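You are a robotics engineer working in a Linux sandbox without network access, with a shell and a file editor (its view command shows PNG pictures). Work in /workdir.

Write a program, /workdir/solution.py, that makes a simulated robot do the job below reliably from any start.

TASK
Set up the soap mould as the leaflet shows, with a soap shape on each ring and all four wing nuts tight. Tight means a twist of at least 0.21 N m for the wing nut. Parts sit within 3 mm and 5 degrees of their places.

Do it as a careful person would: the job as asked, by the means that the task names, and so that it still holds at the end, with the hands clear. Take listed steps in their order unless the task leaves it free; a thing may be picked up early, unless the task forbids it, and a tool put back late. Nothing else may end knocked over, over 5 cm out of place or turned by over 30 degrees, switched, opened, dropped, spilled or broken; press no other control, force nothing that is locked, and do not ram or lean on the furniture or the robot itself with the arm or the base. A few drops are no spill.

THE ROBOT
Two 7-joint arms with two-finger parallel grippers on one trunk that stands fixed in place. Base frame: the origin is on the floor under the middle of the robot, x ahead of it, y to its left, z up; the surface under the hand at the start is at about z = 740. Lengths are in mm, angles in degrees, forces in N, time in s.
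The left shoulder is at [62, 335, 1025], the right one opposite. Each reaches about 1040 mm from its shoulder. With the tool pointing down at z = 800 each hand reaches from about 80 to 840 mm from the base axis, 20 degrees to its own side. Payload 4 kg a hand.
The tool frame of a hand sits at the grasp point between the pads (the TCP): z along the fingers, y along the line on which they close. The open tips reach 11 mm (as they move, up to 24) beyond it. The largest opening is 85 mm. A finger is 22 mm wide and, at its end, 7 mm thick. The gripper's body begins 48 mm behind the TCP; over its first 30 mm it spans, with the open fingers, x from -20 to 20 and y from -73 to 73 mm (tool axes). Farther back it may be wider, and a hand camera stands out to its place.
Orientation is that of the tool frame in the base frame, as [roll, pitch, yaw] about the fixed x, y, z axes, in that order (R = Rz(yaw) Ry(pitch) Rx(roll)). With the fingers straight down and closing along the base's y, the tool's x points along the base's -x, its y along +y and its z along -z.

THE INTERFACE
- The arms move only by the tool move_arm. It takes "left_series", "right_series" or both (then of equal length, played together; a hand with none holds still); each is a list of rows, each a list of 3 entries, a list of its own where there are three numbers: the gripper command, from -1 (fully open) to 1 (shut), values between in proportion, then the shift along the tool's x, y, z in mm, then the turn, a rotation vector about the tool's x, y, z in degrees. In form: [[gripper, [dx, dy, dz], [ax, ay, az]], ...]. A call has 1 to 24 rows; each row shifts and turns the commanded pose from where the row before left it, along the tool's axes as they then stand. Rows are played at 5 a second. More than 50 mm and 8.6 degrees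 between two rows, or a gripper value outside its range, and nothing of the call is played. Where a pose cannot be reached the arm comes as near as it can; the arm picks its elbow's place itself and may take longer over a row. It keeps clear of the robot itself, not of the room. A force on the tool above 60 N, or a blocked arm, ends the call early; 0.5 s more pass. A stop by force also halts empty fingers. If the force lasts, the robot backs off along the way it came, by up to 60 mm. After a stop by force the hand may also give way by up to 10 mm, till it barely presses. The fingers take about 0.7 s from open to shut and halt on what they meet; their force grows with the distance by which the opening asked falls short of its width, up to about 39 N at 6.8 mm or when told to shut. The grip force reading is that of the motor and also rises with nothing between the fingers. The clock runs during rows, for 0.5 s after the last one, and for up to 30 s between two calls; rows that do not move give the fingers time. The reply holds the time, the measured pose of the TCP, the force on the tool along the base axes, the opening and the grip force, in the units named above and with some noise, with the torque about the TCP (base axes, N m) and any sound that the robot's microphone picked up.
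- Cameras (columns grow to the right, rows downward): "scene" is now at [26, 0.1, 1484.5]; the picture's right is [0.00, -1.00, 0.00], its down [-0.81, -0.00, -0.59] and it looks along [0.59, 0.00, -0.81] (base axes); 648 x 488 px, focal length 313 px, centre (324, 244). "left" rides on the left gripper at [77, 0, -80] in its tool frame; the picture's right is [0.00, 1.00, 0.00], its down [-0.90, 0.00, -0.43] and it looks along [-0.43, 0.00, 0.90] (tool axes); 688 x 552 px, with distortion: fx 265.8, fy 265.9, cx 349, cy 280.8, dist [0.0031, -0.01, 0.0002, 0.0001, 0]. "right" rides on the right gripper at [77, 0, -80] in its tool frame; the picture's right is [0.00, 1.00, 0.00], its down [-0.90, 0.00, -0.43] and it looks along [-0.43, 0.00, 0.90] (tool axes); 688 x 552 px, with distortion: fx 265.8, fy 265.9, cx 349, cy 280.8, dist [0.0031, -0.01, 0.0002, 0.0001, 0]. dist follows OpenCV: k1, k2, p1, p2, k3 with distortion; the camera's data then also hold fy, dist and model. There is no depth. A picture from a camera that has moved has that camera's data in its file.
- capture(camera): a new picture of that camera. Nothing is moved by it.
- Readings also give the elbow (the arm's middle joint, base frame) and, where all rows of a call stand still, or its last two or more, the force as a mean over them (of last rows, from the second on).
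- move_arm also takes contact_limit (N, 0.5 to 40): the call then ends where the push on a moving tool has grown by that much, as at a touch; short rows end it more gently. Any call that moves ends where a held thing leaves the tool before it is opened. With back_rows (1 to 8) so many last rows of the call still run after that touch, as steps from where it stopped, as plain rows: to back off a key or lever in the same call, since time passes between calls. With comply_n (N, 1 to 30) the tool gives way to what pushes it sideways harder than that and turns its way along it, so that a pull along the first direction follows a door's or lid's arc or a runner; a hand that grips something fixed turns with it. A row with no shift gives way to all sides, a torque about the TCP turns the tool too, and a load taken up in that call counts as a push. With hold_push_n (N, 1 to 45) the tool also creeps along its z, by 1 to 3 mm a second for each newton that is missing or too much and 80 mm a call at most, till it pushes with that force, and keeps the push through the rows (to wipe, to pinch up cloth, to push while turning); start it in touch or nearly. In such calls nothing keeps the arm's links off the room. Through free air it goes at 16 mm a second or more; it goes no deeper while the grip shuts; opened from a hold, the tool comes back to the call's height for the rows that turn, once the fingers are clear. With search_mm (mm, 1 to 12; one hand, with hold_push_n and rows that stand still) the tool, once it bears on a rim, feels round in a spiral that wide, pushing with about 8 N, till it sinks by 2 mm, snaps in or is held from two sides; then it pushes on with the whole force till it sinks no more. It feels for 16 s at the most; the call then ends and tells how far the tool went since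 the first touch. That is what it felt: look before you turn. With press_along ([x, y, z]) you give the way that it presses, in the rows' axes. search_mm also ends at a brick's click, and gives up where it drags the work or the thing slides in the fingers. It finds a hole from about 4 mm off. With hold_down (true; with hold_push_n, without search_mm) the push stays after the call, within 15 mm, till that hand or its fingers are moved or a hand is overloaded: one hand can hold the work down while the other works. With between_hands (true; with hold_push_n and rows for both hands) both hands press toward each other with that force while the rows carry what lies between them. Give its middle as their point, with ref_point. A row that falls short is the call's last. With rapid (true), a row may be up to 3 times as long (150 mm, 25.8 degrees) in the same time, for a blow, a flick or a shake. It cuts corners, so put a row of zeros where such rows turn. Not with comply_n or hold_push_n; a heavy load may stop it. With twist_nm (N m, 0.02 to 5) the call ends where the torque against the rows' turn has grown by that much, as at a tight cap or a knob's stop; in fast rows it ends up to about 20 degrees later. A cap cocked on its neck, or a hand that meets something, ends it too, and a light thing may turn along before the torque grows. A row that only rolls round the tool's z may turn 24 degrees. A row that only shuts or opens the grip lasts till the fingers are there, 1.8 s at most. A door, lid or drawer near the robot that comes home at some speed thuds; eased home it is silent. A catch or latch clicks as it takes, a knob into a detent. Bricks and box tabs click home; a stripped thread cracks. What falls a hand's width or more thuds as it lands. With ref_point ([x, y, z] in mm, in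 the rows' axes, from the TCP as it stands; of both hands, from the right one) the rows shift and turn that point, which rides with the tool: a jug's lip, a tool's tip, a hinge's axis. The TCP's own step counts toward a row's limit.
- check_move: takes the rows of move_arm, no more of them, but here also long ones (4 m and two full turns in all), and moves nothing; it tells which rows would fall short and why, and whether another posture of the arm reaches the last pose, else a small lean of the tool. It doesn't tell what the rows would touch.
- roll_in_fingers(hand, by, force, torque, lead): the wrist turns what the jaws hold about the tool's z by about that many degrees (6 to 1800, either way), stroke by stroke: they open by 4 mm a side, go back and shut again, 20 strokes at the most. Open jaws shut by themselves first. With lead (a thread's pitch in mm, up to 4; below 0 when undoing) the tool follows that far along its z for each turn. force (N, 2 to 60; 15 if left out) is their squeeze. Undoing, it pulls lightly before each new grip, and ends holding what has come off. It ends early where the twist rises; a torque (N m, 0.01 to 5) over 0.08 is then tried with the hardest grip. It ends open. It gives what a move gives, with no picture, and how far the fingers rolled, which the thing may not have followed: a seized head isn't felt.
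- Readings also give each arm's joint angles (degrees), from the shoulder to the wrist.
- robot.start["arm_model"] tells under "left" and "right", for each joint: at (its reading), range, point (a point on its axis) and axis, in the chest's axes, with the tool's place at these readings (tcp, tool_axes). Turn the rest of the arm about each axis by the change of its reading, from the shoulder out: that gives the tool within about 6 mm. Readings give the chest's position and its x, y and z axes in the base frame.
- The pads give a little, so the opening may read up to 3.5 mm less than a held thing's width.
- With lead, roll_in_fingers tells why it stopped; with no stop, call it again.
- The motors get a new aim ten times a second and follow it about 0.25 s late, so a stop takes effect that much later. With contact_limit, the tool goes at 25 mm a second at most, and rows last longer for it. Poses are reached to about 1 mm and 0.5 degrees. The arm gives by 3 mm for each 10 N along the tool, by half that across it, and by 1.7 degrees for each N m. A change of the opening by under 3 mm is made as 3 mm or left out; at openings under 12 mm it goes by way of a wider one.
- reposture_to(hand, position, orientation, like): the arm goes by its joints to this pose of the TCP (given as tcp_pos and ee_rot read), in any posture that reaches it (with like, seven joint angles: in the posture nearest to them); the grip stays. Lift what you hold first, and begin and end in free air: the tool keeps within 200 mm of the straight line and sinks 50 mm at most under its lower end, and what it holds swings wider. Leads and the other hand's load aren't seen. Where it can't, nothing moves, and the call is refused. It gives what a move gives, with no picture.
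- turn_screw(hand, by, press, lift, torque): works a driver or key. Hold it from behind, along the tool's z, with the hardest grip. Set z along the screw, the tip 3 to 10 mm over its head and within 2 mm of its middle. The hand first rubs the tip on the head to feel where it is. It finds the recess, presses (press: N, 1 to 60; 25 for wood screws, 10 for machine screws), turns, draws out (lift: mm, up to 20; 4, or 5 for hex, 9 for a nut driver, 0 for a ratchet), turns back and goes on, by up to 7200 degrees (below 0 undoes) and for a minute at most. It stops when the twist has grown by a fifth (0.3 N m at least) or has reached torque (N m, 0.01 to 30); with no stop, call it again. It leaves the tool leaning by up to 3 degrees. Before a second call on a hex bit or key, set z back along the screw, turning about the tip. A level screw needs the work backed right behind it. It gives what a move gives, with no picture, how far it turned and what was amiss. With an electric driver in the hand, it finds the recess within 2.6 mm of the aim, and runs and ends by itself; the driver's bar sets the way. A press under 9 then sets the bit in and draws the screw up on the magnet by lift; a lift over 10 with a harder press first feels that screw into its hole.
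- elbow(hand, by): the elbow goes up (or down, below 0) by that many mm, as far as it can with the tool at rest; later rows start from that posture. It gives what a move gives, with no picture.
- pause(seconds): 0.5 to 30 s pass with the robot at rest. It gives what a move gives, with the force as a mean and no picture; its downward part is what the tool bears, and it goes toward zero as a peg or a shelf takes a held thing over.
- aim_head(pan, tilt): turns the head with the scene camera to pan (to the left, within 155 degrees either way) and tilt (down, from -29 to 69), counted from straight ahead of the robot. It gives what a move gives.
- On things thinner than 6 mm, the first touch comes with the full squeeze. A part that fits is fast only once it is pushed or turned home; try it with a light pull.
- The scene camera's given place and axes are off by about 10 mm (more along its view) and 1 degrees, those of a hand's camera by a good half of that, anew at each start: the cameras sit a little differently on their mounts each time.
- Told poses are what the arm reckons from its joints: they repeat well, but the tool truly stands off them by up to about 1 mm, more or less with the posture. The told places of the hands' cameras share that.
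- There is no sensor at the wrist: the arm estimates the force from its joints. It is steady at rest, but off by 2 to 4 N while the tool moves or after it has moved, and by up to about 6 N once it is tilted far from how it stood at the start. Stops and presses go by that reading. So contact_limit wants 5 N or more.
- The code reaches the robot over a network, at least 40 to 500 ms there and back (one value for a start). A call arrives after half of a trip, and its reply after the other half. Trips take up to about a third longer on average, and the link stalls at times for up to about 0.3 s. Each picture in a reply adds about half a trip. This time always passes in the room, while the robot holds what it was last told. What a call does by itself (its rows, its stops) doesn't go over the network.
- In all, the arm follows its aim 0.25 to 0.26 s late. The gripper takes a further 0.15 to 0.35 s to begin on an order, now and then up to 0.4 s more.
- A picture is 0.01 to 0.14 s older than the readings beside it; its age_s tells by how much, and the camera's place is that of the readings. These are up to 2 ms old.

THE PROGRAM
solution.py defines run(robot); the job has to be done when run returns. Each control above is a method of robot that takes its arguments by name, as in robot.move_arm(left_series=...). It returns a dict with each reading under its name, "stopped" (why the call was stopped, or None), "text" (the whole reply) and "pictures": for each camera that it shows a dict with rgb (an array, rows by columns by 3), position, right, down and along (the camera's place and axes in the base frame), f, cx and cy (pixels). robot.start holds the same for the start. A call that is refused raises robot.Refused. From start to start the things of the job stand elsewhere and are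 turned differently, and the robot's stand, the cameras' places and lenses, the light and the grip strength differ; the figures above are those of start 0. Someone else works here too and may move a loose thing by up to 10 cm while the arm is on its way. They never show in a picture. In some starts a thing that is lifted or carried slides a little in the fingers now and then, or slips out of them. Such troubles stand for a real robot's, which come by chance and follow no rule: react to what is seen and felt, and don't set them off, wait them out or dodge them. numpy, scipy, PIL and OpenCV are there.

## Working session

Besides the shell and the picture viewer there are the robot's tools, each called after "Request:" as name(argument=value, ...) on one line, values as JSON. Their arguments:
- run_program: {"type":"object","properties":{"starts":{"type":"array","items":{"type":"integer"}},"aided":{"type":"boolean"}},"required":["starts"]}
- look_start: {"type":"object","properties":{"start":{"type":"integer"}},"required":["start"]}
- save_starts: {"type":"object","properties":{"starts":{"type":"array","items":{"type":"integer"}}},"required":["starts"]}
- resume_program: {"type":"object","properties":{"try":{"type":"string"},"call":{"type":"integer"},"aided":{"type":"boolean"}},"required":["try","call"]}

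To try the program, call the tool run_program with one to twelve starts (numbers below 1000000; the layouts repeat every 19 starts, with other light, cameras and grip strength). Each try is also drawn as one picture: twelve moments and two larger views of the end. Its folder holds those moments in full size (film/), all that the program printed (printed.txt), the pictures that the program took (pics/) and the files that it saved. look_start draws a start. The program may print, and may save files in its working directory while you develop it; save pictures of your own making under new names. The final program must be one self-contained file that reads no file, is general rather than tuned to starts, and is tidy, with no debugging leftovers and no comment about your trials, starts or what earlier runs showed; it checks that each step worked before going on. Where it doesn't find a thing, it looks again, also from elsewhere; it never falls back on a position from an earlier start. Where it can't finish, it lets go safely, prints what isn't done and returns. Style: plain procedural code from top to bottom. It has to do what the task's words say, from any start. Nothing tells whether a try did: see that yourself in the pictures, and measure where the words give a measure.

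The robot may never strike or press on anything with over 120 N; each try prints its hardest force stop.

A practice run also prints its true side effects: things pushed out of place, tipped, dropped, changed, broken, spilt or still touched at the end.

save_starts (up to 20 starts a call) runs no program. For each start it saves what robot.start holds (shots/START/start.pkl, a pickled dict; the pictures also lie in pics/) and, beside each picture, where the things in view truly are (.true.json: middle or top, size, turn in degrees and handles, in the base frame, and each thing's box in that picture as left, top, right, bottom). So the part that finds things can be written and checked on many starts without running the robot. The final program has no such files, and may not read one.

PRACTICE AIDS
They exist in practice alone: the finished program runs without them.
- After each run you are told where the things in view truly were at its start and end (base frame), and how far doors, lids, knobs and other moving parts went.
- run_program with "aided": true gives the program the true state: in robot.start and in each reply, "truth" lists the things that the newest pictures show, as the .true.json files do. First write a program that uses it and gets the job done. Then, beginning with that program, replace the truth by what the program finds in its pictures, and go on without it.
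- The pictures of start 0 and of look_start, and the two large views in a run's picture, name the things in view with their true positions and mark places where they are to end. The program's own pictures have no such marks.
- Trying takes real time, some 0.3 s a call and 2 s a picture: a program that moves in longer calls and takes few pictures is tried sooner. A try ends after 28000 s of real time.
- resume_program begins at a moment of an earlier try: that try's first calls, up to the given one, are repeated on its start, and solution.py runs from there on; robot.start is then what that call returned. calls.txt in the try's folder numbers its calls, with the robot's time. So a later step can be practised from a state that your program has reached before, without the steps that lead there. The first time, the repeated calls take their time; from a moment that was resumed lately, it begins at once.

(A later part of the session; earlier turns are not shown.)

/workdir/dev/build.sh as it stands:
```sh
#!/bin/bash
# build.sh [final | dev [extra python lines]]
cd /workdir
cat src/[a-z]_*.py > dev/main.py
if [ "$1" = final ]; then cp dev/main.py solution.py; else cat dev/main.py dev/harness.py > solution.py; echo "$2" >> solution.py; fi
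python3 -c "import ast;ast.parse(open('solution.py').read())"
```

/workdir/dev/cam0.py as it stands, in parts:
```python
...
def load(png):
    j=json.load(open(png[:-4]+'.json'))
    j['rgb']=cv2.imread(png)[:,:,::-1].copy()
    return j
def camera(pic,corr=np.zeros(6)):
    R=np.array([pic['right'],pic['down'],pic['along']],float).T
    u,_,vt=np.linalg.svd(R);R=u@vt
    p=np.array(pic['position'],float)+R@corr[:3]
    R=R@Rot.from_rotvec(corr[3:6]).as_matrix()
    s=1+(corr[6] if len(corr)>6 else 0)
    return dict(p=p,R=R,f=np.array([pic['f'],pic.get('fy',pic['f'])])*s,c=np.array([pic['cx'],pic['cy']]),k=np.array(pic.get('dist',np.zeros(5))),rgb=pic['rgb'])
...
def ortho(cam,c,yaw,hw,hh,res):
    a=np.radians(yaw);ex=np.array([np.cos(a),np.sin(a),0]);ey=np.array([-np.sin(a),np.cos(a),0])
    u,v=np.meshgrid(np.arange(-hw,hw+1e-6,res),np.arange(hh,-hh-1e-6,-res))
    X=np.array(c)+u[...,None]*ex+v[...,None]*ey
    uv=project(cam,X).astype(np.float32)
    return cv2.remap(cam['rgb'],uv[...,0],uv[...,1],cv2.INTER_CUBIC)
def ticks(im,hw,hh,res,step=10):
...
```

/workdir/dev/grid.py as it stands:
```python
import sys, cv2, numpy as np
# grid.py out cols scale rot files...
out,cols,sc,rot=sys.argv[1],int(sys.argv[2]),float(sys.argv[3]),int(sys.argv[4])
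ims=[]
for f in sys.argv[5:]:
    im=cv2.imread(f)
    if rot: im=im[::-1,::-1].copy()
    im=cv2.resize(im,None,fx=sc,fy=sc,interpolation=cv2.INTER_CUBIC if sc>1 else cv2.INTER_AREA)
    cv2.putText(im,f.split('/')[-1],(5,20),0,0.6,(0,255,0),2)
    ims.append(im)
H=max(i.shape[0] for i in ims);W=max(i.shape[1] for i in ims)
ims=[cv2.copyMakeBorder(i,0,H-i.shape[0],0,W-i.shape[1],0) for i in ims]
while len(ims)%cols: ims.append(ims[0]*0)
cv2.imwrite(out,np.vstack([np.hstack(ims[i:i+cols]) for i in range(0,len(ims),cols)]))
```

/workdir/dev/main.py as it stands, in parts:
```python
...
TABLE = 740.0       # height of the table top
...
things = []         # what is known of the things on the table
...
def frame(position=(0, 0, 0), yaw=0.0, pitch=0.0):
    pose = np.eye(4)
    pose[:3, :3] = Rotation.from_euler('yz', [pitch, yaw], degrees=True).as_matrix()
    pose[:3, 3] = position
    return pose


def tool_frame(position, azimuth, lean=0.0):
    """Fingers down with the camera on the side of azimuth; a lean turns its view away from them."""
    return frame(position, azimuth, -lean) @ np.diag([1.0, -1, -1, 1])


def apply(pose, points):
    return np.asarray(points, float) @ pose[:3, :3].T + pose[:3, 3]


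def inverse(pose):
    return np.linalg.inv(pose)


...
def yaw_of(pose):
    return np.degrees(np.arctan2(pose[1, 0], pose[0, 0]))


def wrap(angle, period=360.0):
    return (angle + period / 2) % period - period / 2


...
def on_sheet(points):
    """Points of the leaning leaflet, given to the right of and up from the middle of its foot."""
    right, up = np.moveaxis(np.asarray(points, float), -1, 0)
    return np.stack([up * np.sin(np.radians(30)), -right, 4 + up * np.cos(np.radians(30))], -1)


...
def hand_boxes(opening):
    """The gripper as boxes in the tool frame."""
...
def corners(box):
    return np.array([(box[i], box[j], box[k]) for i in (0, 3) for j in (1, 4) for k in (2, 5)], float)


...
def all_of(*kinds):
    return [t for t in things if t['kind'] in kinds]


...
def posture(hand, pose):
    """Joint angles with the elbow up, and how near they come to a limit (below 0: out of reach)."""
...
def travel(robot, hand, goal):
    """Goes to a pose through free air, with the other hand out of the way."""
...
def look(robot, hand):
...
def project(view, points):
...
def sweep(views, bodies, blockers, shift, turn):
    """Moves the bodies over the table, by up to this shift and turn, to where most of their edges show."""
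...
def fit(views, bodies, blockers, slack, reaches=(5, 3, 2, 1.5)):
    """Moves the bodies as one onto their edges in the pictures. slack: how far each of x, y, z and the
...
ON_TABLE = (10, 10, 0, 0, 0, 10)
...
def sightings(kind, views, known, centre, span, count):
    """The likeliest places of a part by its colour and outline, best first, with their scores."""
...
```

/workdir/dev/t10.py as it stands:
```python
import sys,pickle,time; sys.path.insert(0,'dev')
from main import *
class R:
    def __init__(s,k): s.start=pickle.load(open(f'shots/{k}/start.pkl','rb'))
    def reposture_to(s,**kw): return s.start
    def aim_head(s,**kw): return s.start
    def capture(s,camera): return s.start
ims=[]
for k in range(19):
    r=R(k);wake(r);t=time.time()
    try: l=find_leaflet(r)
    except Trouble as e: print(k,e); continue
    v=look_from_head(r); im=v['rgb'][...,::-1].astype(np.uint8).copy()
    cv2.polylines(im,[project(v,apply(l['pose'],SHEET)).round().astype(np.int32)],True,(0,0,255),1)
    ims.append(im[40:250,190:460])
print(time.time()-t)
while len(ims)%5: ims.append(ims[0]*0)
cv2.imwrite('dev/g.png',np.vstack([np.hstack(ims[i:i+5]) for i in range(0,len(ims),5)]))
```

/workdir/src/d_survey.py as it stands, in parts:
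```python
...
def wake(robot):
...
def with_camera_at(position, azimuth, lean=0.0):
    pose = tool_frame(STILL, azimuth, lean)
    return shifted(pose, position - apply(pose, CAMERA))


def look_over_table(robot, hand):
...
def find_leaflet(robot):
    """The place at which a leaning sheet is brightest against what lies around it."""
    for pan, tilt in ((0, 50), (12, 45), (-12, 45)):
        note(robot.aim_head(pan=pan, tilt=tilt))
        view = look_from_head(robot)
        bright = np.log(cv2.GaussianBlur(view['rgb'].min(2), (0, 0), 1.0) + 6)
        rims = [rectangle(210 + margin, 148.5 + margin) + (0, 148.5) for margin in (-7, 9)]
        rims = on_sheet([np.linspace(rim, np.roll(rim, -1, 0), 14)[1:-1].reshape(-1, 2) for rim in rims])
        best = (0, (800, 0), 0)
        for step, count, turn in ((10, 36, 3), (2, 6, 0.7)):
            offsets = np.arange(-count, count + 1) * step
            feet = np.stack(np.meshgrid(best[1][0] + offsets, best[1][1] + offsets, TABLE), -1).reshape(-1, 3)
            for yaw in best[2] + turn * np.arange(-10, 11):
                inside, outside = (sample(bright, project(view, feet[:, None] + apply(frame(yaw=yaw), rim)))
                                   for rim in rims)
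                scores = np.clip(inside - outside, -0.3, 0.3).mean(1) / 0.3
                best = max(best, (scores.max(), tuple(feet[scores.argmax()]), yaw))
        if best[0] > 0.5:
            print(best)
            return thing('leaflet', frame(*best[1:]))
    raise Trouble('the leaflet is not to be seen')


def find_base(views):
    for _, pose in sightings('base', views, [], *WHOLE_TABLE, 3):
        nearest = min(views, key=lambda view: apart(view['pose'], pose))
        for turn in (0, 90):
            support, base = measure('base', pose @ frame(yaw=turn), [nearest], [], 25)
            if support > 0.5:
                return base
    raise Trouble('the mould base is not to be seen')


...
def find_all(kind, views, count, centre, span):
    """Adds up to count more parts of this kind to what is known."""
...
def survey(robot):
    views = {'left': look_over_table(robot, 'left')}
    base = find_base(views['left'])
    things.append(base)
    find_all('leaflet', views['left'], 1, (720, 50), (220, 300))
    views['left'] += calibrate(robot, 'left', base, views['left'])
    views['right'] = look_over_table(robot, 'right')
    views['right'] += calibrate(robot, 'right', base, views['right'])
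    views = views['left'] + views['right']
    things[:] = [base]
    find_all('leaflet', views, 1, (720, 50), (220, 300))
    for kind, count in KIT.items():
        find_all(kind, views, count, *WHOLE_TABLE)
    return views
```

View /workdir/dev/g.png

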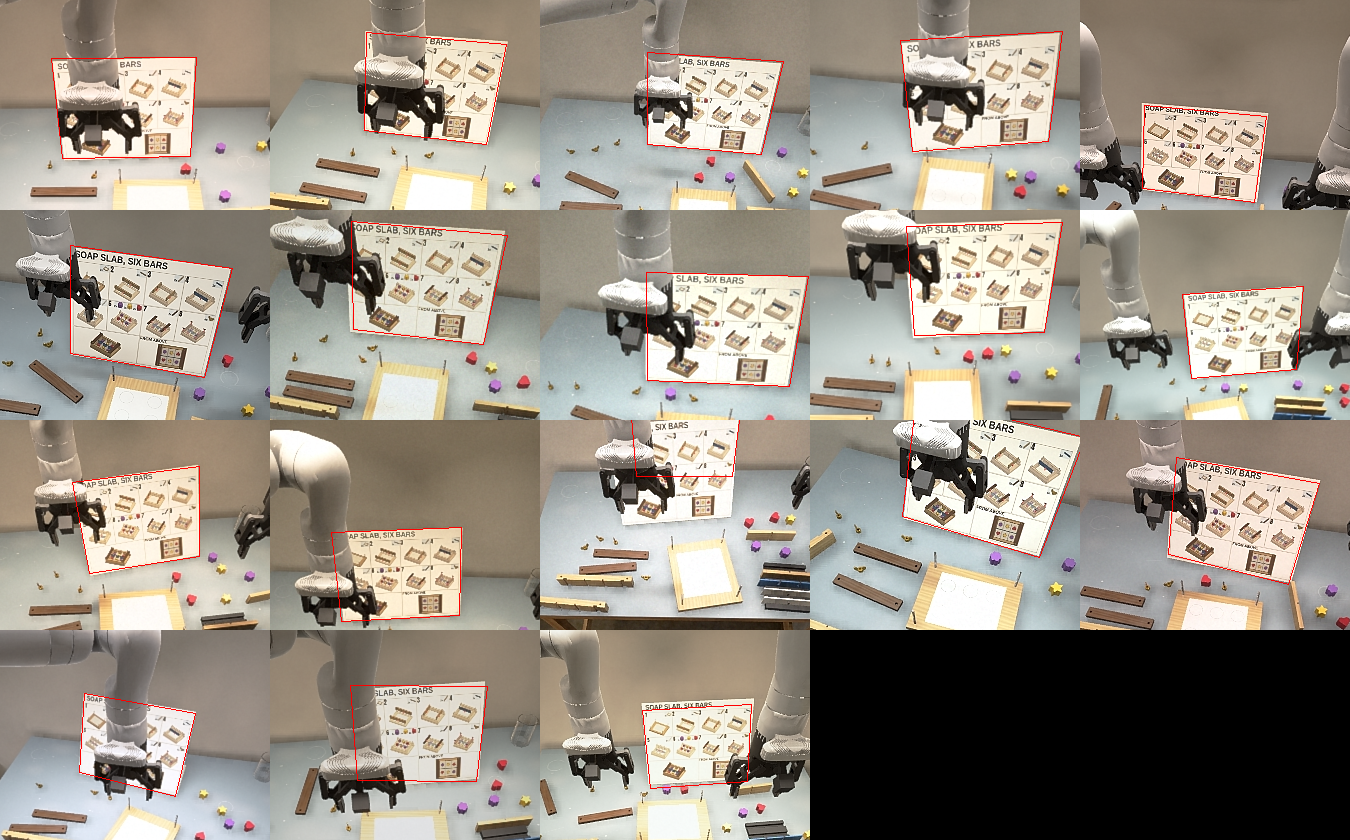

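```bash
cd /workdir; python3 - <<'E'
s=open('src/d_survey.py').read()
s=s.replace('''                scores = np.clip(inside - outside, -0.3, 0.3).mean(1) / 0.3
''','''                scores = (np.clip(inside - outside, -0.3, 0.3) * (outside > 2.5)).mean(1) / 0.3
''').replace("            print(best)\n","").replace("((0, 50), (12, 45), (-12, 45))","((0, 48), (12, 42), (-12, 42))")
s=s.replace('''    views = {'left': look_over_table(robot, 'left')}
    base = find_base(views['left'])
    things.append(base)
    find_all('leaflet', views['left'], 1, (720, 50), (220, 300))
''','''    leaflet = find_leaflet(robot)
    things.append(leaflet)
    views = {'left': look_over_table(robot, 'left')}
    base = find_base(views['left'])
    things.append(base)
''').replace('''    things[:] = [base]
    find_all('leaflet', views, 1, (720, 50), (220, 300))
''','''    print('leaflet', leaflet['pose'][:3, 3], yaw_of(leaflet['pose']))
    sweep(views, [leaflet], [], 25, 3)
    print(fit(views, [leaflet], [], ON_TABLE), leaflet['pose'][:3, 3], yaw_of(leaflet['pose']))
''').replace("sightings('base', views, [], ","sightings('base', views, things, ")
open('src/d_survey.py','w').write(s)
E
cat > src/z_run.py <<'E'


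def run(robot):
    wake(robot)
    survey(robot)
    sheet = all_of('leaflet')[0]['pose']
    spot = apply(sheet, on_sheet((101.4, 45.2)))
    for hand in ('right',):
        for az, d, up, lean in ((180, 170, 170, 15),):
            goal = with_camera_at(spot + apply(frame(yaw=yaw_of(sheet)), (-d, 0, up)), az + yaw_of(sheet), lean)
            print(posture(hand, goal))
            travel(robot, hand, goal)
            look(robot, hand)
    for t in all_of('wing nut')[:2]:
        p = t['pose'][:3, 3]
        if p[0] > sheet[0, 3] - 110 and abs(p[1] - sheet[1, 3]) < 330:
            continue
        az = yaw_of(t['pose'])
        az = min((az + 90 * k for k in range(4)), key=lambda a: abs(wrap(a - 90)))
        travel(robot, 'left', tool_frame((p[0], p[1], TABLE + 75), az))
        look(robot, 'left')
E
dev/build.sh dev ""; python3 dev/t10.py >/dev/null; python3 - <<'E'
import sys,pickle; sys.path.insert(0,'/workdir/dev')
from main import *
class R:
    def __init__(s,k): s.start=pickle.load(open(f'/workdir/shots/{k}/start.pkl','rb'))
    def reposture_to(s,**kw): return s.start
wake(R(0))
for (x,y,yaw) in ((754,26,1),(576,104,-3),(636,178,-2),(812,-164,3),(788,190,-9)):
    sheet=frame((x,y,740),yaw)
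    spot = apply(sheet, on_sheet((101.4, 45.2)))
    for az,d,up,lean in ((180,170,170,15),(90,90,170,0)):
        goal = with_camera_at(spot + apply(frame(yaw=yaw), (-d, 0, up)), az + yaw, lean)
        pts=apply(inverse(sheet)@goal,np.vstack([corners(b) for b in hand_boxes(85)]))
        print(goal[:3,3].round(),posture('right',goal)[0].round(),round(posture('right',goal)[1]), 'clear',((pts[:,2]-4)*np.sin(np.radians(30))-pts[:,0]*np.cos(np.radians(30))).min().round(), pts[:,2].min().round())
E
```

```text
[662. -77. 856.] [ 21.  81. -18.  -2.  13. 115. 159.] -10 clear 124.0 103.0
[ 690. -154.  873.] [16. 56.  2. 48. -2. 76. 76.] 41 clear 75.0 123.0
[477.   8. 856.] [ 27.  50. -14.  68.   1.  74. 139.] 35 clear 124.0 103.0
[499. -71. 873.] [34. 37.  6. 88. -5. 55. 60.] 57 clear 75.0 123.0
[539.  80. 856.] [ 32.  66. -14.  34.   3.  93. 138.] 24 clear 124.0 103.0
[562.   2. 873.] [37. 48.  7. 65. -6. 67. 58.] 50 clear 75.0 123.0
[ 724. -270.  856.] [ 18. 101. -23. -21.  32. 139. 194.] -70 clear 124.0 103.0
[ 754. -346.  873.] [-2. 65. -3. 29.  2. 86. 94.] 27 clear 75.0 123.0
[680. 105. 856.] [ 19.  84. -14.  16. -15. 129. 131.] -511 clear 124.0 103.0
[694.  24. 873.] [ 29.  76.   8.   4.  -7. 100.  52.] -21 clear 75.0 123.0
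```

```bash
cd /workdir; cat > src/z_run.py <<'E'


def run(robot):
    wake(robot)
    survey(robot)
    sheet = all_of('leaflet')[0]['pose']
    spot = frame(apply(sheet, on_sheet((101.4, 45.2))), yaw_of(sheet))
    options = [(hand, with_camera_at(apply(spot, (-85, side * 30, 150)), yaw_of(sheet) + side * 90))
               for hand in HANDS for side in (1, -1)]
    hand, goal = max(options, key=lambda option: posture(*option)[1])
    print(hand, posture(hand, goal))
    travel(robot, hand, goal)
    look(robot, hand)
    for t in all_of('wing nut')[:2]:
        p = t['pose'][:3, 3]
        if p[0] > sheet[0, 3] - 110 and abs(p[1] - sheet[1, 3]) < 330 or np.hypot(p[0] - 62, p[1] - 335) < 270:
            continue
        az = yaw_of(t['pose'])
        az = min((az + 90 * k for k in range(4)), key=lambda a: abs(wrap(a - 90)))
        travel(robot, 'left', tool_frame((p[0], p[1], TABLE + 85), az))
        look(robot, 'left')
E
dev/build.sh dev ""
```

```text
(no output)
```

Request:
run_program(starts=[0,5,10,13])

```text
start 0: the program crashed; ended at 55 s after 30 calls; force stops 0; side effects: none; picture: runs/007_start0/film.png
truly, at the start (base frame, mm): mould base middle [543.0, -50.0, 781.0], turned -90.0 degrees; long divider middle [444.0, -313.0, 768.0], turned -85.0 degrees; long wall middle [390.0, 49.0, 760.0], turned -85.0 degrees; end wall middle [478.0, -310.0, 768.0], turned -85.0 degrees; cross divider middle [380.0, -318.0, 768.0], turned -85.0 degrees; clamp bar middle [507.0, 260.0, 746.0], turned -90.0 degrees; long wall middle [452.0, 263.0, 760.0], turned 87.0 degrees; end wall middle [516.0, -307.0, 768.0], turned -85.0 degrees; cross divider middle [412.0, -316.0, 768.0], turned -85.0 degrees; clamp bar middle [609.0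, 235.0, 746.0], turned 90.0 degrees; soap heart middle [486.0, -482.0, 752.0], turned -69.0 degrees; soap star middle [799.0, -412.0, 752.0], turned 163.0 degrees; soap flower middle [792.0, -272.0, 752.0], turned 72.0 degrees; soap flower middle [586.0, -252.0, 752.0], turned 10.0 degrees; soap star middle [644.0, -432.0, 752.0], turned -32.0 degrees; soap heart middle [698.0, -145.0, 752.0], turned 91.0 degrees
truly, at the end (base frame, mm): mould base middle [543.0, -50.0, 781.0], turned -90.0 degrees; long divider middle [444.0, -313.0, 768.0], turned -85.0 degrees; long wall middle [390.0, 49.0, 760.0], turned -85.0 degrees; end wall middle [478.0, -310.0, 768.0], turned -85.0 degrees; cross divider middle [380.0, -318.0, 768.0], turned -85.0 degrees; clamp bar middle [507.0, 260.0, 746.0], turned -90.0 degrees; long wall middle [452.0, 263.0, 760.0], turned 87.0 degrees; end wall middle [516.0, -307.0, 768.0], turned -85.0 degrees; cross divider middle [412.0, -316.0, 768.0], turned -85.0 degrees; clamp bar middle [609.0, 235.0, 746.0], turned 90.0 degrees; soap flower middle [792.0, -272.0, 752.0], turned 72.0 degrees; soap flower middle [586.0, -252.0, 752.0], turned 10.0 degrees; soap star middle [644.0, -432.0, 752.0], turned -32.0 degrees; soap heart middle [698.0, -145.0, 752.0], turned 91.0 degrees; wing nut middle [371.0, 253.0, 749.0], turned -34.0 degrees; wing nut middle [675.0, 147.0, 749.0], turned -25.0 degrees
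left camera calibrated to 0.20 mm
Traceback (most recent call last):
  File "solution.py", line 878, in run
    _run(_Rec(robot,REPLAY,NCALL))
    ~~~~^^^^^^^^^^^^^^^^^^^^^^^^^^
  File "solution.py", line 825, in run
    survey(robot)
    ~~~~~~^^^^^^^
  File "solution.py", line 811, in survey
    views['right'] += calibrate(robot, 'right', base, views['right'])
                      ~~~~~~~~~^^^^^^^^^^^^^^^^^^^^^^^^^^^^^^^^^^^^^^
  File "solution.py", line 773, in calibrate
    raise Trouble('the %s camera cannot be calibrated' % hand)
<run_path>.Trouble: the right camera cannot be calibrated

start 5: the program crashed; ended at 72 s after 30 calls; force stops 0; side effects: none; picture: runs/007_start5/film.png
truly, at the start (base frame, mm): mould base middle [390.0, 58.0, 781.0], turned -2.0 degrees; long divider middle [321.0, -162.0, 768.0], turned -98.0 degrees; long wall middle [230.0, 379.0, 760.0], turned -88.0 degrees; end wall middle [355.0, -166.0, 768.0], turned -98.0 degrees; cross divider middle [257.0, -153.0, 768.0], turned -98.0 degrees; clamp bar middle [370.0, 435.0, 746.0], turned -89.0 degrees; long wall middle [292.0, 418.0, 760.0], turned 84.0 degrees; end wall middle [392.0, -171.0, 768.0], turned -98.0 degrees; cross divider middle [289.0, -157.0, 768.0], turned -98.0 degrees; clamp bar middle [477.0, 318.0, 746.0], turned -120.0 degrees; soap heart middle [646.0, -192.0, 752.0], turned 24.0 degrees; soap star middle [433.0, -339.0, 752.0], turned 108.0 degrees; soap flower middle [506.0, -110.0, 752.0], turned -150.0 degrees; soap flower middle [553.0, -321.0, 752.0], turned -148.0 degrees; soap star middle [475.0, -252.0, 752.0], turned -158.0 degrees; soap heart middle [212.0, -14.0, 752.0], turned 66.0 degrees
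truly, at the end (base frame, mm): mould base middle [390.0, 58.0, 781.0], turned -2.0 degrees; long divider middle [321.0, -162.0, 768.0], turned -98.0 degrees; long wall middle [230.0, 379.0, 760.0], turned -88.0 degrees; end wall middle [355.0, -166.0, 768.0], turned -98.0 degrees; cross divider middle [257.0, -153.0, 768.0], turned -98.0 degrees; clamp bar middle [370.0, 435.0, 746.0], turned -89.0 degrees; long wall middle [292.0, 418.0, 760.0], turned 84.0 degrees; end wall middle [392.0, -171.0, 768.0], turned -98.0 degrees; cross divider middle [289.0, -157.0, 768.0], turned -98.0 degrees; clamp bar middle [477.0, 318.0, 746.0], turned -120.0 degrees; soap heart middle [646.0, -192.0, 752.0], turned 24.0 degrees; soap flower middle [506.0, -110.0, 752.0], turned -150.0 degrees; soap star middle [475.0, -252.0, 752.0], turned -158.0 degrees; soap heart middle [212.0, -14.0, 752.0], turned 66.0 degrees; wing nut middle [513.0, 479.0, 749.0], turned 102.0 degrees; wing nut middle [583.0, 599.0, 749.0], turned 147.0 degrees
left camera calibrated to 0.13 mm
Traceback (most recent call last):
  File "solution.py", line 878, in run
    _run(_Rec(robot,REPLAY,NCALL))
    ~~~~^^^^^^^^^^^^^^^^^^^^^^^^^^
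  File "solution.py", line 825, in run
    survey(robot)
    ~~~~~~^^^^^^^
  File "solution.py", line 811, in survey
    views['right'] += calibrate(robot, 'right', base, views['right'])
                      ~~~~~~~~~^^^^^^^^^^^^^^^^^^^^^^^^^^^^^^^^^^^^^^
  File "solution.py", line 773, in calibrate
    raise Trouble('the %s camera cannot be calibrated' % hand)
<run_path>.Trouble: the right camera cannot be calibrated

start 10: the program crashed; ended at 114 s after 38 calls; force stops 0; side effects: none; picture: runs/007_start10/film.png
truly, at the start (base frame, mm): mould base middle [525.0, -34.0, 781.0], turned -91.0 degrees; long divider middle [397.0, -286.0, 768.0], turned -86.0 degrees; long wall middle [334.0, 303.0, 760.0], turned -91.0 degrees; end wall middle [431.0, -283.0, 768.0], turned -86.0 degrees; cross divider middle [333.0, -291.0, 768.0], turned -86.0 degrees; clamp bar middle [455.0, 294.0, 746.0], turned 97.0 degrees; long wall middle [390.0, 276.0, 760.0], turned 88.0 degrees; end wall middle [468.0, -280.0, 768.0], turned -86.0 degrees; cross divider middle [365.0, -288.0, 768.0], turned -86.0 degrees; clamp bar middle [524.0, 254.0, 746.0], turned -86.0 degrees; soap heart middle [613.0, -424.0, 752.0], turned 121.0 degrees; soap star middle [357.0, -462.0, 752.0], turned 162.0 degrees; soap flower middle [739.0, -410.0, 752.0], turned 97.0 degrees; soap flower middle [531.0, -261.0, 752.0], turned -154.0 degrees; soap star middle [461.0, -419.0, 752.0], turned 50.0 degrees; soap heart middle [543.0, -366.0, 752.0], turned -87.0 degrees
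truly, at the end (base frame, mm): mould base middle [525.0, -34.0, 781.0], turned -91.0 degrees; long divider middle [397.0, -286.0, 768.0], turned -86.0 degrees; long wall middle [334.0, 303.0, 760.0], turned -91.0 degrees; end wall middle [431.0, -283.0, 768.0], turned -86.0 degrees; cross divider middle [333.0, -291.0, 768.0], turned -86.0 degrees; clamp bar middle [455.0, 294.0, 746.0], turned 97.0 degrees; long wall middle [390.0, 276.0, 760.0], turned 88.0 degrees; end wall middle [468.0, -280.0, 768.0], turned -86.0 degrees; cross divider middle [365.0, -288.0, 768.0], turned -86.0 degrees; clamp bar middle [524.0, 254.0, 746.0], turned -86.0 degrees; soap heart middle [613.0, -424.0, 752.0], turned 121.0 degrees; soap star middle [357.0, -462.0, 752.0], turned 162.0 degrees; soap flower middle [739.0, -410.0, 752.0], turned 97.0 degrees; soap flower middle [531.0, -261.0, 752.0], turned -154.0 degrees; soap star middle [461.0, -419.0, 752.0], turned 50.0 degrees; soap heart middle [543.0, -366.0, 752.0], turned -87.0 degrees
left camera calibrated to 0.13 mm
right camera calibrated to 0.14 mm
leaflet [662. -72. 740.] -9.0
0.42545395343644277 [677.2561727  -82.07546392 740.        ] -6.74310728071163
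    long wall 0.8 0.59 [332.6 305.  740. ] -91.2
    long wall 0.78 0.7 [388.2 276.8 740. ] 87.7
    clamp bar 0.83 0.68 [452.3 294.6 740. ] 96.8
    clamp bar 0.77 0.78 [523.  255.1 740. ] 94.1
    end wall 0.3 0.58 [ 464.8 -285.2  740. ] 87.1
    end wall 0.24 0.5 [ 426.8 -280.6  748. ] -92.9
    long divider 0.35 0.4 [ 410.1 -303.5  740. ] 87.5
    long divider 0.25 0.5 [ 392.2 -278.7  748. ] 87.1
    cross divider 0.29 0.24 [665.6 -51.5 740. ] 82.6
    cross divider 0.27 0.22 [ 640.7 -161.   748. ] 83.0
    cross divider 0.26 0.47 [399.4 326.6 748. ] 87.7
    cross divider 0.24 0.34 [665.7  39.1 748. ] 82.7
    cross divider 0.24 0.59 [ 825.  -370.8  740. ] 159.5
    heart 0.67 0.36 [ 606.4 -458.4  740. ] -96.1
    heart 0.43 0.26 [ 530.9 -374.7  740. ] 138.6
    heart 0.3 0.33 [ 578.4 -432.   740. ] -19.3
    heart 0.2 0.29 [ 553.6 -390.3  740. ] 35.4
    flower 0.45 0.52 [ 529.2 -270.8  740. ] 19.3
    flower 0.44 0.51 [ 715.7 -444.8  740. ] 29.5
    star 0.4 0.57 [ 351.  -456.2  740. ] 11.2
    star 0.4 0.53 [ 440.4 -419.6  740. ] 43.4
    wing nut 0.79 0.62 [610.2 262.9 740. ] 25.1
    wing nut 0.64 0.43 [797.6 363.8 740. ] 74.2
    wing nut 0.47 0.39 [329.2  57.9 740. ] 49.1
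    wing nut 0.47 0.0 [754.9 162.9 740. ] -6.1
    wing nut 0.35 0.27 [ 456.7 -375.4  740. ] 83.6
    wing nut 0.31 0.3 [ 466.9 -428.2  740. ] 153.8
    wing nut 0.3 0.18 [424.  719.7 740. ] 71.2
right (array([12.80217095, 42.57127592,  2.87640589, 80.56659023, -2.32525204,
       56.92252404, 73.83129487]), np.float64(60.05230786895595))
Traceback (most recent call last):
  File "solution.py", line 878, in run
    _run(_Rec(robot,REPLAY,NCALL))
    ~~~~^^^^^^^^^^^^^^^^^^^^^^^^^^
  File "solution.py", line 840, in run
    travel(robot, 'left', tool_frame((p[0], p[1], TABLE + 85), az))
    ~~~~~~^^^^^^^^^^^^^^^^^^^^^^^^^^^^^^^^^^^^^^^^^^^^^^^^^^^^^^^^^
  File "solution.py", line 376, in travel
    raise Trouble('the %s hand cannot get to %s' % (hand, goal[:3, 3].round()))
<run_path>.Trouble: the left hand cannot get to [798. 364. 825.]

start 13: the program ran to its end; ended at 86 s after 36 calls; force stops 0; side effects: none; picture: runs/007_start13/film.png
truly, at the start (base frame, mm): mould base middle [494.0, -76.0, 781.0], turned -170.0 degrees; long divider middle [438.0, -351.0, 768.0], turned -95.0 degrees; long wall middle [362.0, 365.0, 760.0], turned 85.0 degrees; end wall middle [472.0, -353.0, 768.0], turned -95.0 degrees; cross divider middle [375.0, -345.0, 768.0], turned -95.0 degrees; clamp bar middle [512.0, 259.0, 746.0], turned -84.0 degrees; long wall middle [452.0, 289.0, 760.0], turned 89.0 degrees; end wall middle [651.0, -322.0, 760.0], turned 89.0 degrees; cross divider middle [406.0, -348.0, 768.0], turned -95.0 degrees; clamp bar middle [575.0, 219.0, 746.0], turned -93.0 degrees; soap heart middle [745.0, -350.0, 752.0], turned -171.0 degrees; soap star middle [608.0, -476.0, 752.0], turned 101.0 degrees; soap flower middle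 [607.0, -268.0, 752.0], turned 30.0 degrees; soap flower middle [581.0, -368.0, 752.0], turned -19.0 degrees; soap star middle [733.0, -408.0, 752.0], turned 39.0 degrees; soap heart middle [717.0, -254.0, 752.0], turned -89.0 degrees
truly, at the end (base frame, mm): mould base middle [494.0, -76.0, 781.0], turned -170.0 degrees; long divider middle [438.0, -351.0, 768.0], turned -95.0 degrees; long wall middle [362.0, 365.0, 760.0], turned 85.0 degrees; end wall middle [472.0, -353.0, 768.0], turned -95.0 degrees; cross divider middle [375.0, -345.0, 768.0], turned -95.0 degrees; clamp bar middle [512.0, 259.0, 746.0], turned -84.0 degrees; long wall middle [452.0, 289.0, 760.0], turned 89.0 degrees; end wall middle [651.0, -322.0, 760.0], turned 89.0 degrees; cross divider middle [406.0, -348.0, 768.0], turned -95.0 degrees; clamp bar middle [575.0, 219.0, 746.0], turned -93.0 degrees; soap heart middle [745.0, -350.0, 752.0], turned -171.0 degrees; soap star middle [608.0, -476.0, 752.0], turned 101.0 degrees; soap flower middle [607.0, -268.0, 752.0], turned 30.0 degrees; soap flower middle [581.0, -368.0, 752.0], turned -19.0 degrees; soap star middle [733.0, -408.0, 752.0], turned 39.0 degrees; soap heart middle [717.0, -254.0, 752.0], turned -89.0 degrees
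left camera calibrated to 0.15 mm
right camera calibrated to 0.19 mm
leaflet [760.  10. 740.] 6.700000000000001
0.5669464074496405 [747.84807381  21.63703036 740.        ] 6.606922571579403
    long wall 0.47 0.63 [355.5 355.8 740. ] 91.0
    long wall 0.38 0.69 [452.8 289.4 740. ] 94.1
    clamp bar 0.48 0.63 [515.8 265.7 740. ] 101.6
    clamp bar 0.45 0.61 [582.1 232.2 740. ] 92.4
    end wall 0.68 0.74 [ 474.7 -354.6  740. ] -93.6
    end wall 0.55 0.92 [ 653.3 -317.4  740. ] 90.1
    long divider 0.54 0.74 [ 440.3 -354.1  740. ] 86.4
    cross divider 0.41 0.79 [ 409.6 -347.4  748. ] 86.4
    cross divider 0.4 0.72 [ 374.9 -337.2  748. ] 86.4
    heart 0.62 0.85 [ 747.8 -343.5  740. ] -169.8
    heart 0.35 0.0 [ 712.1 -260.9  740. ] 29.3
    heart 0.24 0.21 [ 722.2 -346.   740. ] -77.8
    heart 0.13 0.11 [ 685.7 -249.3  740. ] -101.6
    flower 0.66 0.61 [ 580.3 -363.   740. ] 40.9
    flower 0.47 0.88 [ 608.5 -264.1  740. ] 31.5
    star 0.66 0.72 [ 609.8 -469.2  740. ] 29.7
    star 0.58 0.83 [ 737.7 -403.4  740. ] 39.4
    wing nut 0.79 0.53 [599.1 372.3 740. ] 158.0
    wing nut 0.75 0.66 [645.1 325.3 740. ] 86.0
    wing nut 0.56 0.37 [636.  263.8 740. ] 36.5
    wing nut 0.43 0.46 [343.9 254.  740. ] 89.7
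    wing nut 0.34 0.2 [614.8 594.3 740. ] 60.4
    wing nut 0.34 0.37 [ 489.4 -309.5  740. ] 87.2
    wing nut 0.33 0.25 [448.6 175.2 740. ] 122.6
right (array([17.2079538 , 60.30692584,  0.96792116, 42.64316562, -0.86282005,
       77.04789359, 80.03760867]), np.float64(39.59308184278388))
```

```bash
cd /workdir; ls runs/007_start13/pics/*.png | tail -5; python3 dev/grid.py dev/g.png 2 1 0 $(ls runs/007_start13/pics/*.png | tail -3) runs/007_start10/pics/001_scene.png 2>&1 || ls runs/007_start10/pics/
```

```text
runs/007_start13/pics/032_right.png
runs/007_start13/pics/035_right.png
runs/007_start13/pics/037_right.png
runs/007_start13/pics/041_right.png
runs/007_start13/pics/045_left.png
[ WARN:0@0.053] global loadsave.cpp:275 findDecoder imread_('runs/007_start10/pics/001_scene.png'): can't open/read file: check file path/integrity
Traceback (most recent call last):
  File "/workdir/dev/grid.py", line 8, in <module>
    im=cv2.resize(im,None,fx=sc,fy=sc,interpolation=cv2.INTER_CUBIC if sc>1 else cv2.INTER_AREA)
cv2.error: OpenCV(4.12.0) /io/opencv/modules/imgproc/src/resize.cpp:4208: error: (-215:Assertion failed) !ssize.empty() in function 'resize'

000_left.json
000_left.png
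000_right.json
000_right.png
000_scene.json
000_scene.png
006_scene.json
006_scene.png
008_left.json
008_left.png
011_left.json
011_left.png
013_left.json
013_left.png
016_left.json
016_left.png
018_left.json
018_left.png
021_left.json
021_left.png
026_right.json
026_right.png
029_right.json
029_right.png
031_right.json
031_right.png
034_right.json
034_right.png
036_right.json
036_right.png
039_right.json
039_right.png
042_right.json
042_right.png
046_left.json
046_left.png
```

```bash
cd /workdir; python3 dev/grid.py dev/g.png 2 1 0 runs/007_start13/pics/041_right.png runs/007_start13/pics/045_left.png runs/007_start10/pics/006_scene.png runs/007_start10/pics/042_right.png
```

```text
(no output)
```

View /workdir/dev/g.png

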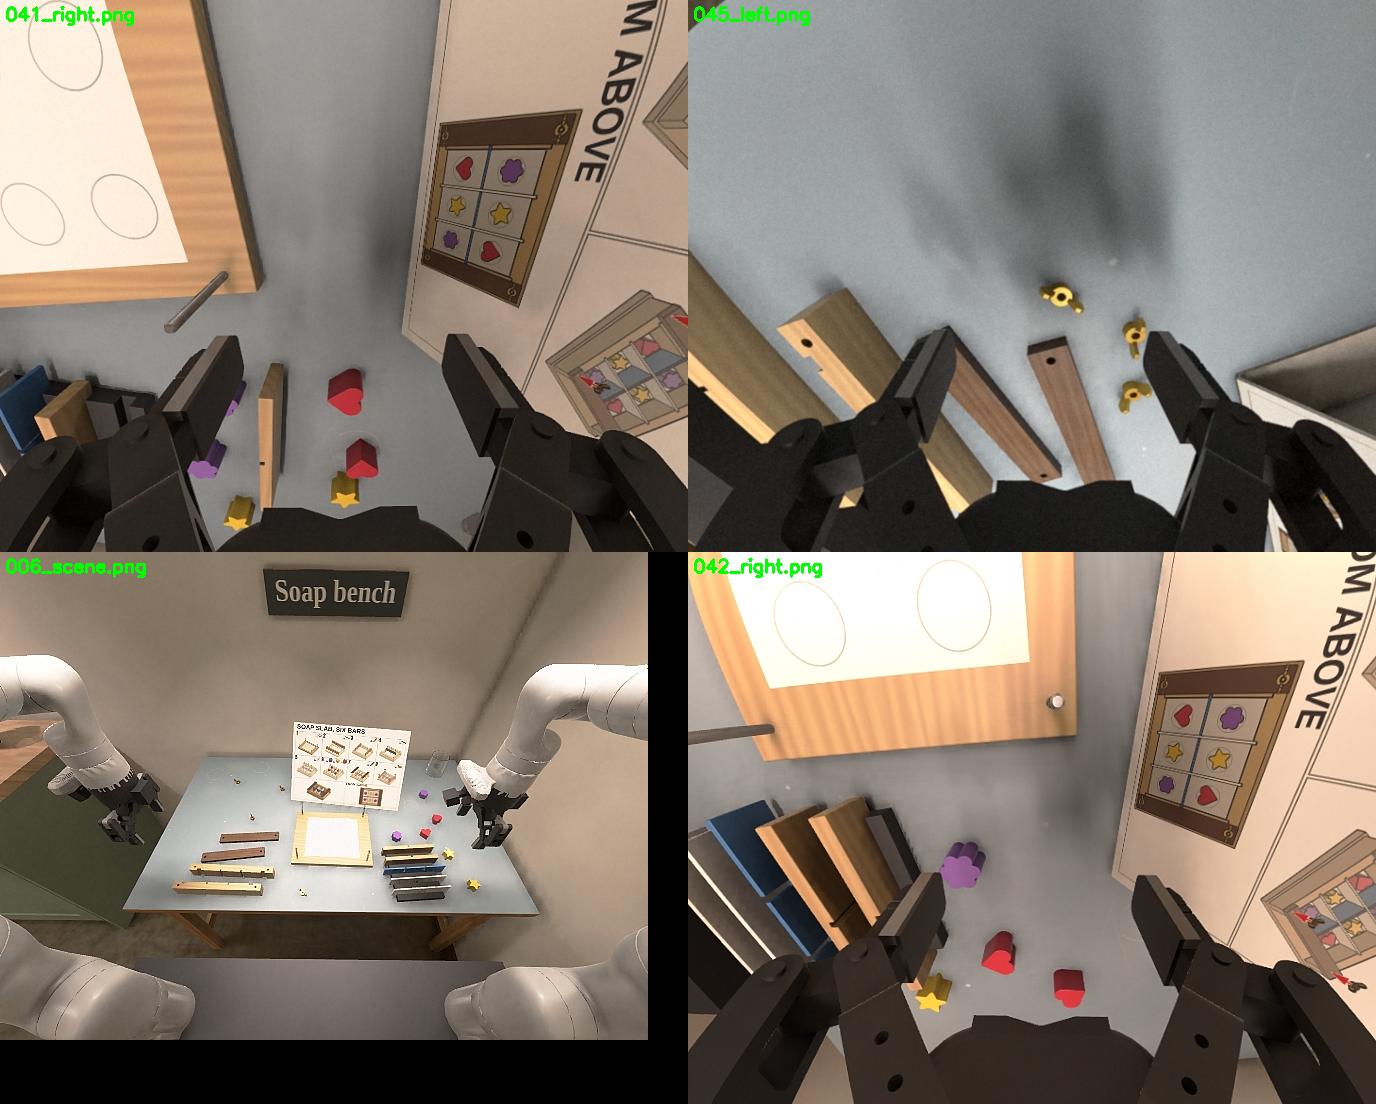

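```bash
cd /workdir; python3 dev/grid.py dev/g.png 2 1 0 runs/004_start0/pics/072_right.png runs/004_start0/pics/075_right.png runs/004_start0/pics/077_right.png runs/004_start0/pics/079_right.png
```

```text
(no output)
```

View /workdir/dev/g.png

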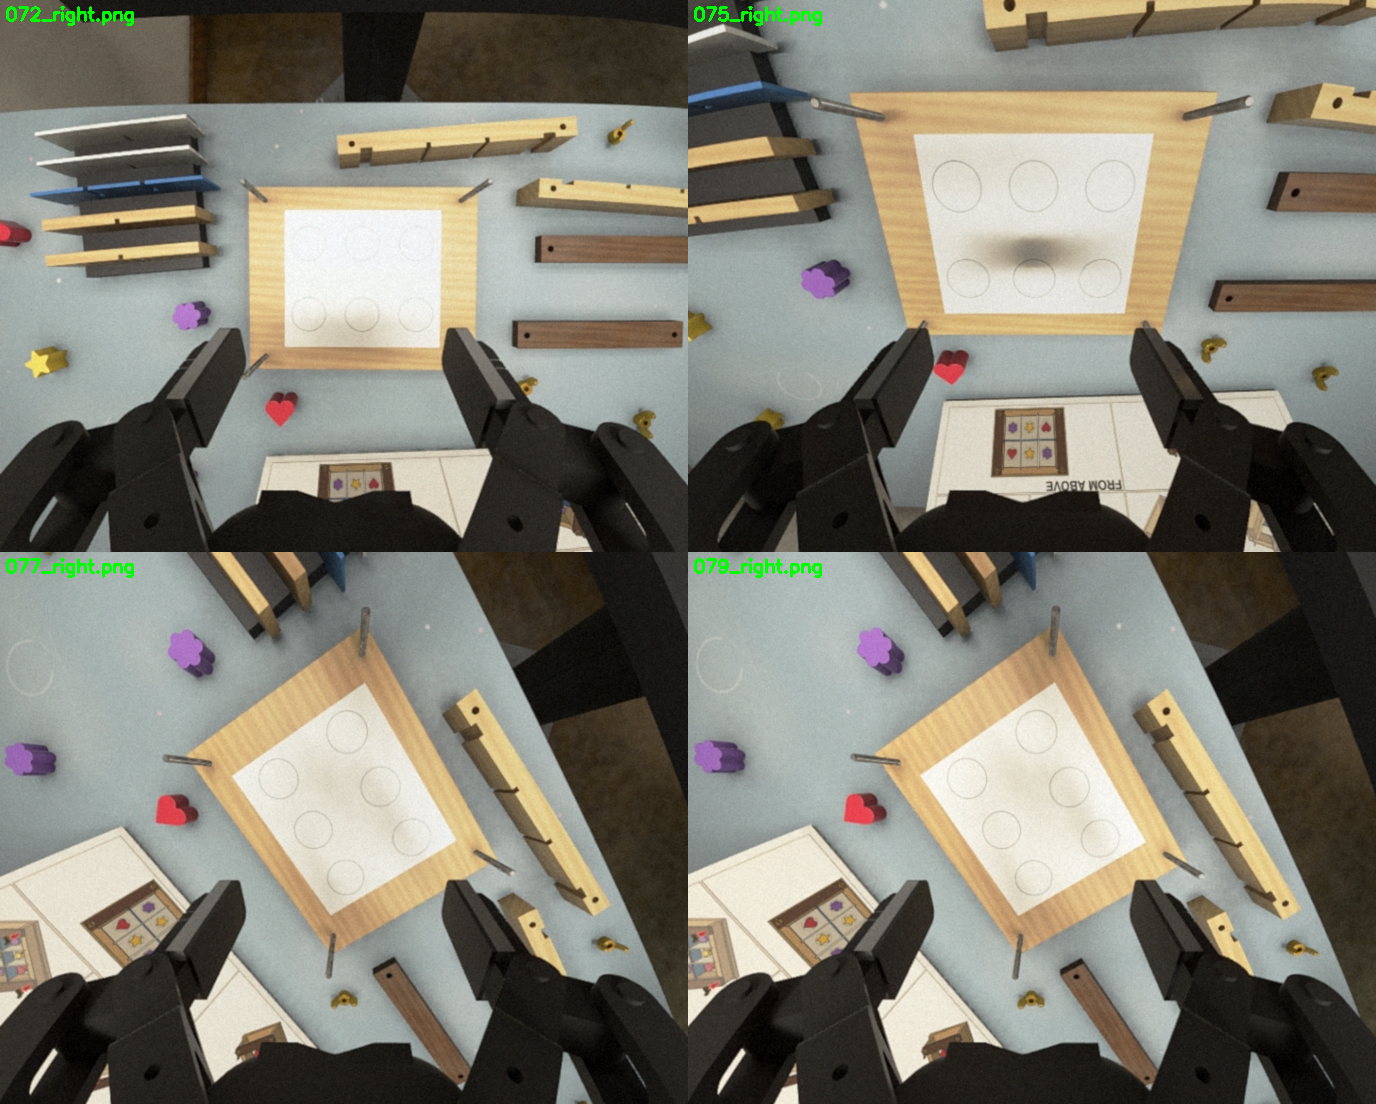

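```bash
cd /workdir; cat > dev/t11.py <<'E'
import sys; sys.path.insert(0,'dev')
from cam0 import *
corr=np.r_[3.36,4.65,0.06,np.radians([0.24,-0.51,0.06])]
cams=[camera(load(f'runs/004_start0/pics/{n}_right.png'),corr) for n in ('072','075','077')]
rows=[]
for z in (755,760,765):
    rows.append(np.hstack([ticks(ortho(c,(515,-255,z),-85,50,35,0.25),50,35,0.25) for c in cams]))
cv2.imwrite('dev/g.png',np.vstack(rows)[...,::-1])
E
python3 dev/t11.py
```

```text
(no output)
```

View /workdir/dev/g.png

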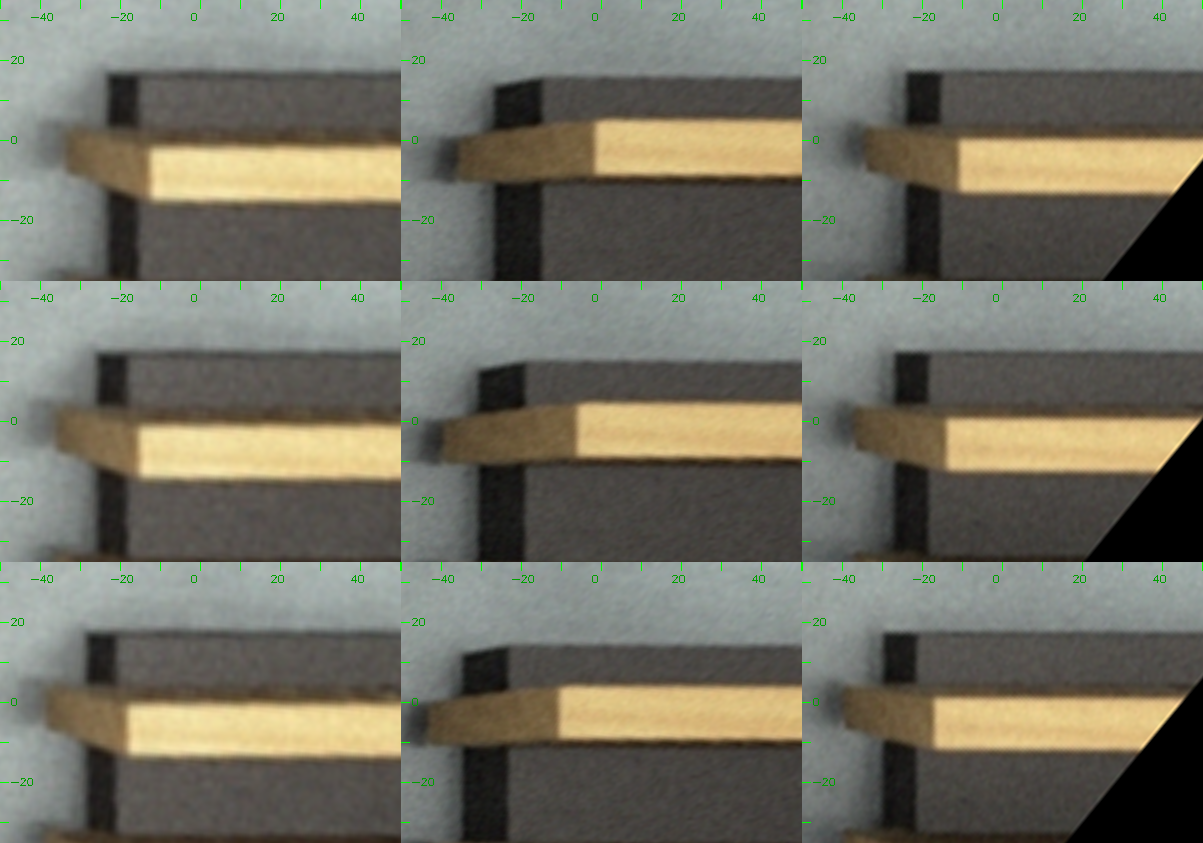

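```bash
cd /workdir; cat > dev/t12.py <<'E'
import sys; sys.path.insert(0,'dev')
from cam0 import *
import main as m
ims=[]
for f,p,yaw in (('runs/007_start13/pics/041_right.png',(747.8,21.6,740),6.6),('runs/007_start10/pics/042_right.png',(677.3,-82,740),-6.7)):
    c=camera(load(f))
    u,v=np.meshgrid(np.arange(30,170,0.2),np.arange(105,-10,-0.2))
    X=m.apply(m.frame(p,yaw),m.on_sheet(np.dstack([u,v])))
    uv=project(c,X).astype(np.float32)
    ims.append(cv2.remap(c['rgb'],uv[...,0],uv[...,1],cv2.INTER_CUBIC))
cv2.imwrite('dev/g.png',np.hstack(ims)[...,::-1])
E
python3 dev/t12.py
```

```text
(no output)
```

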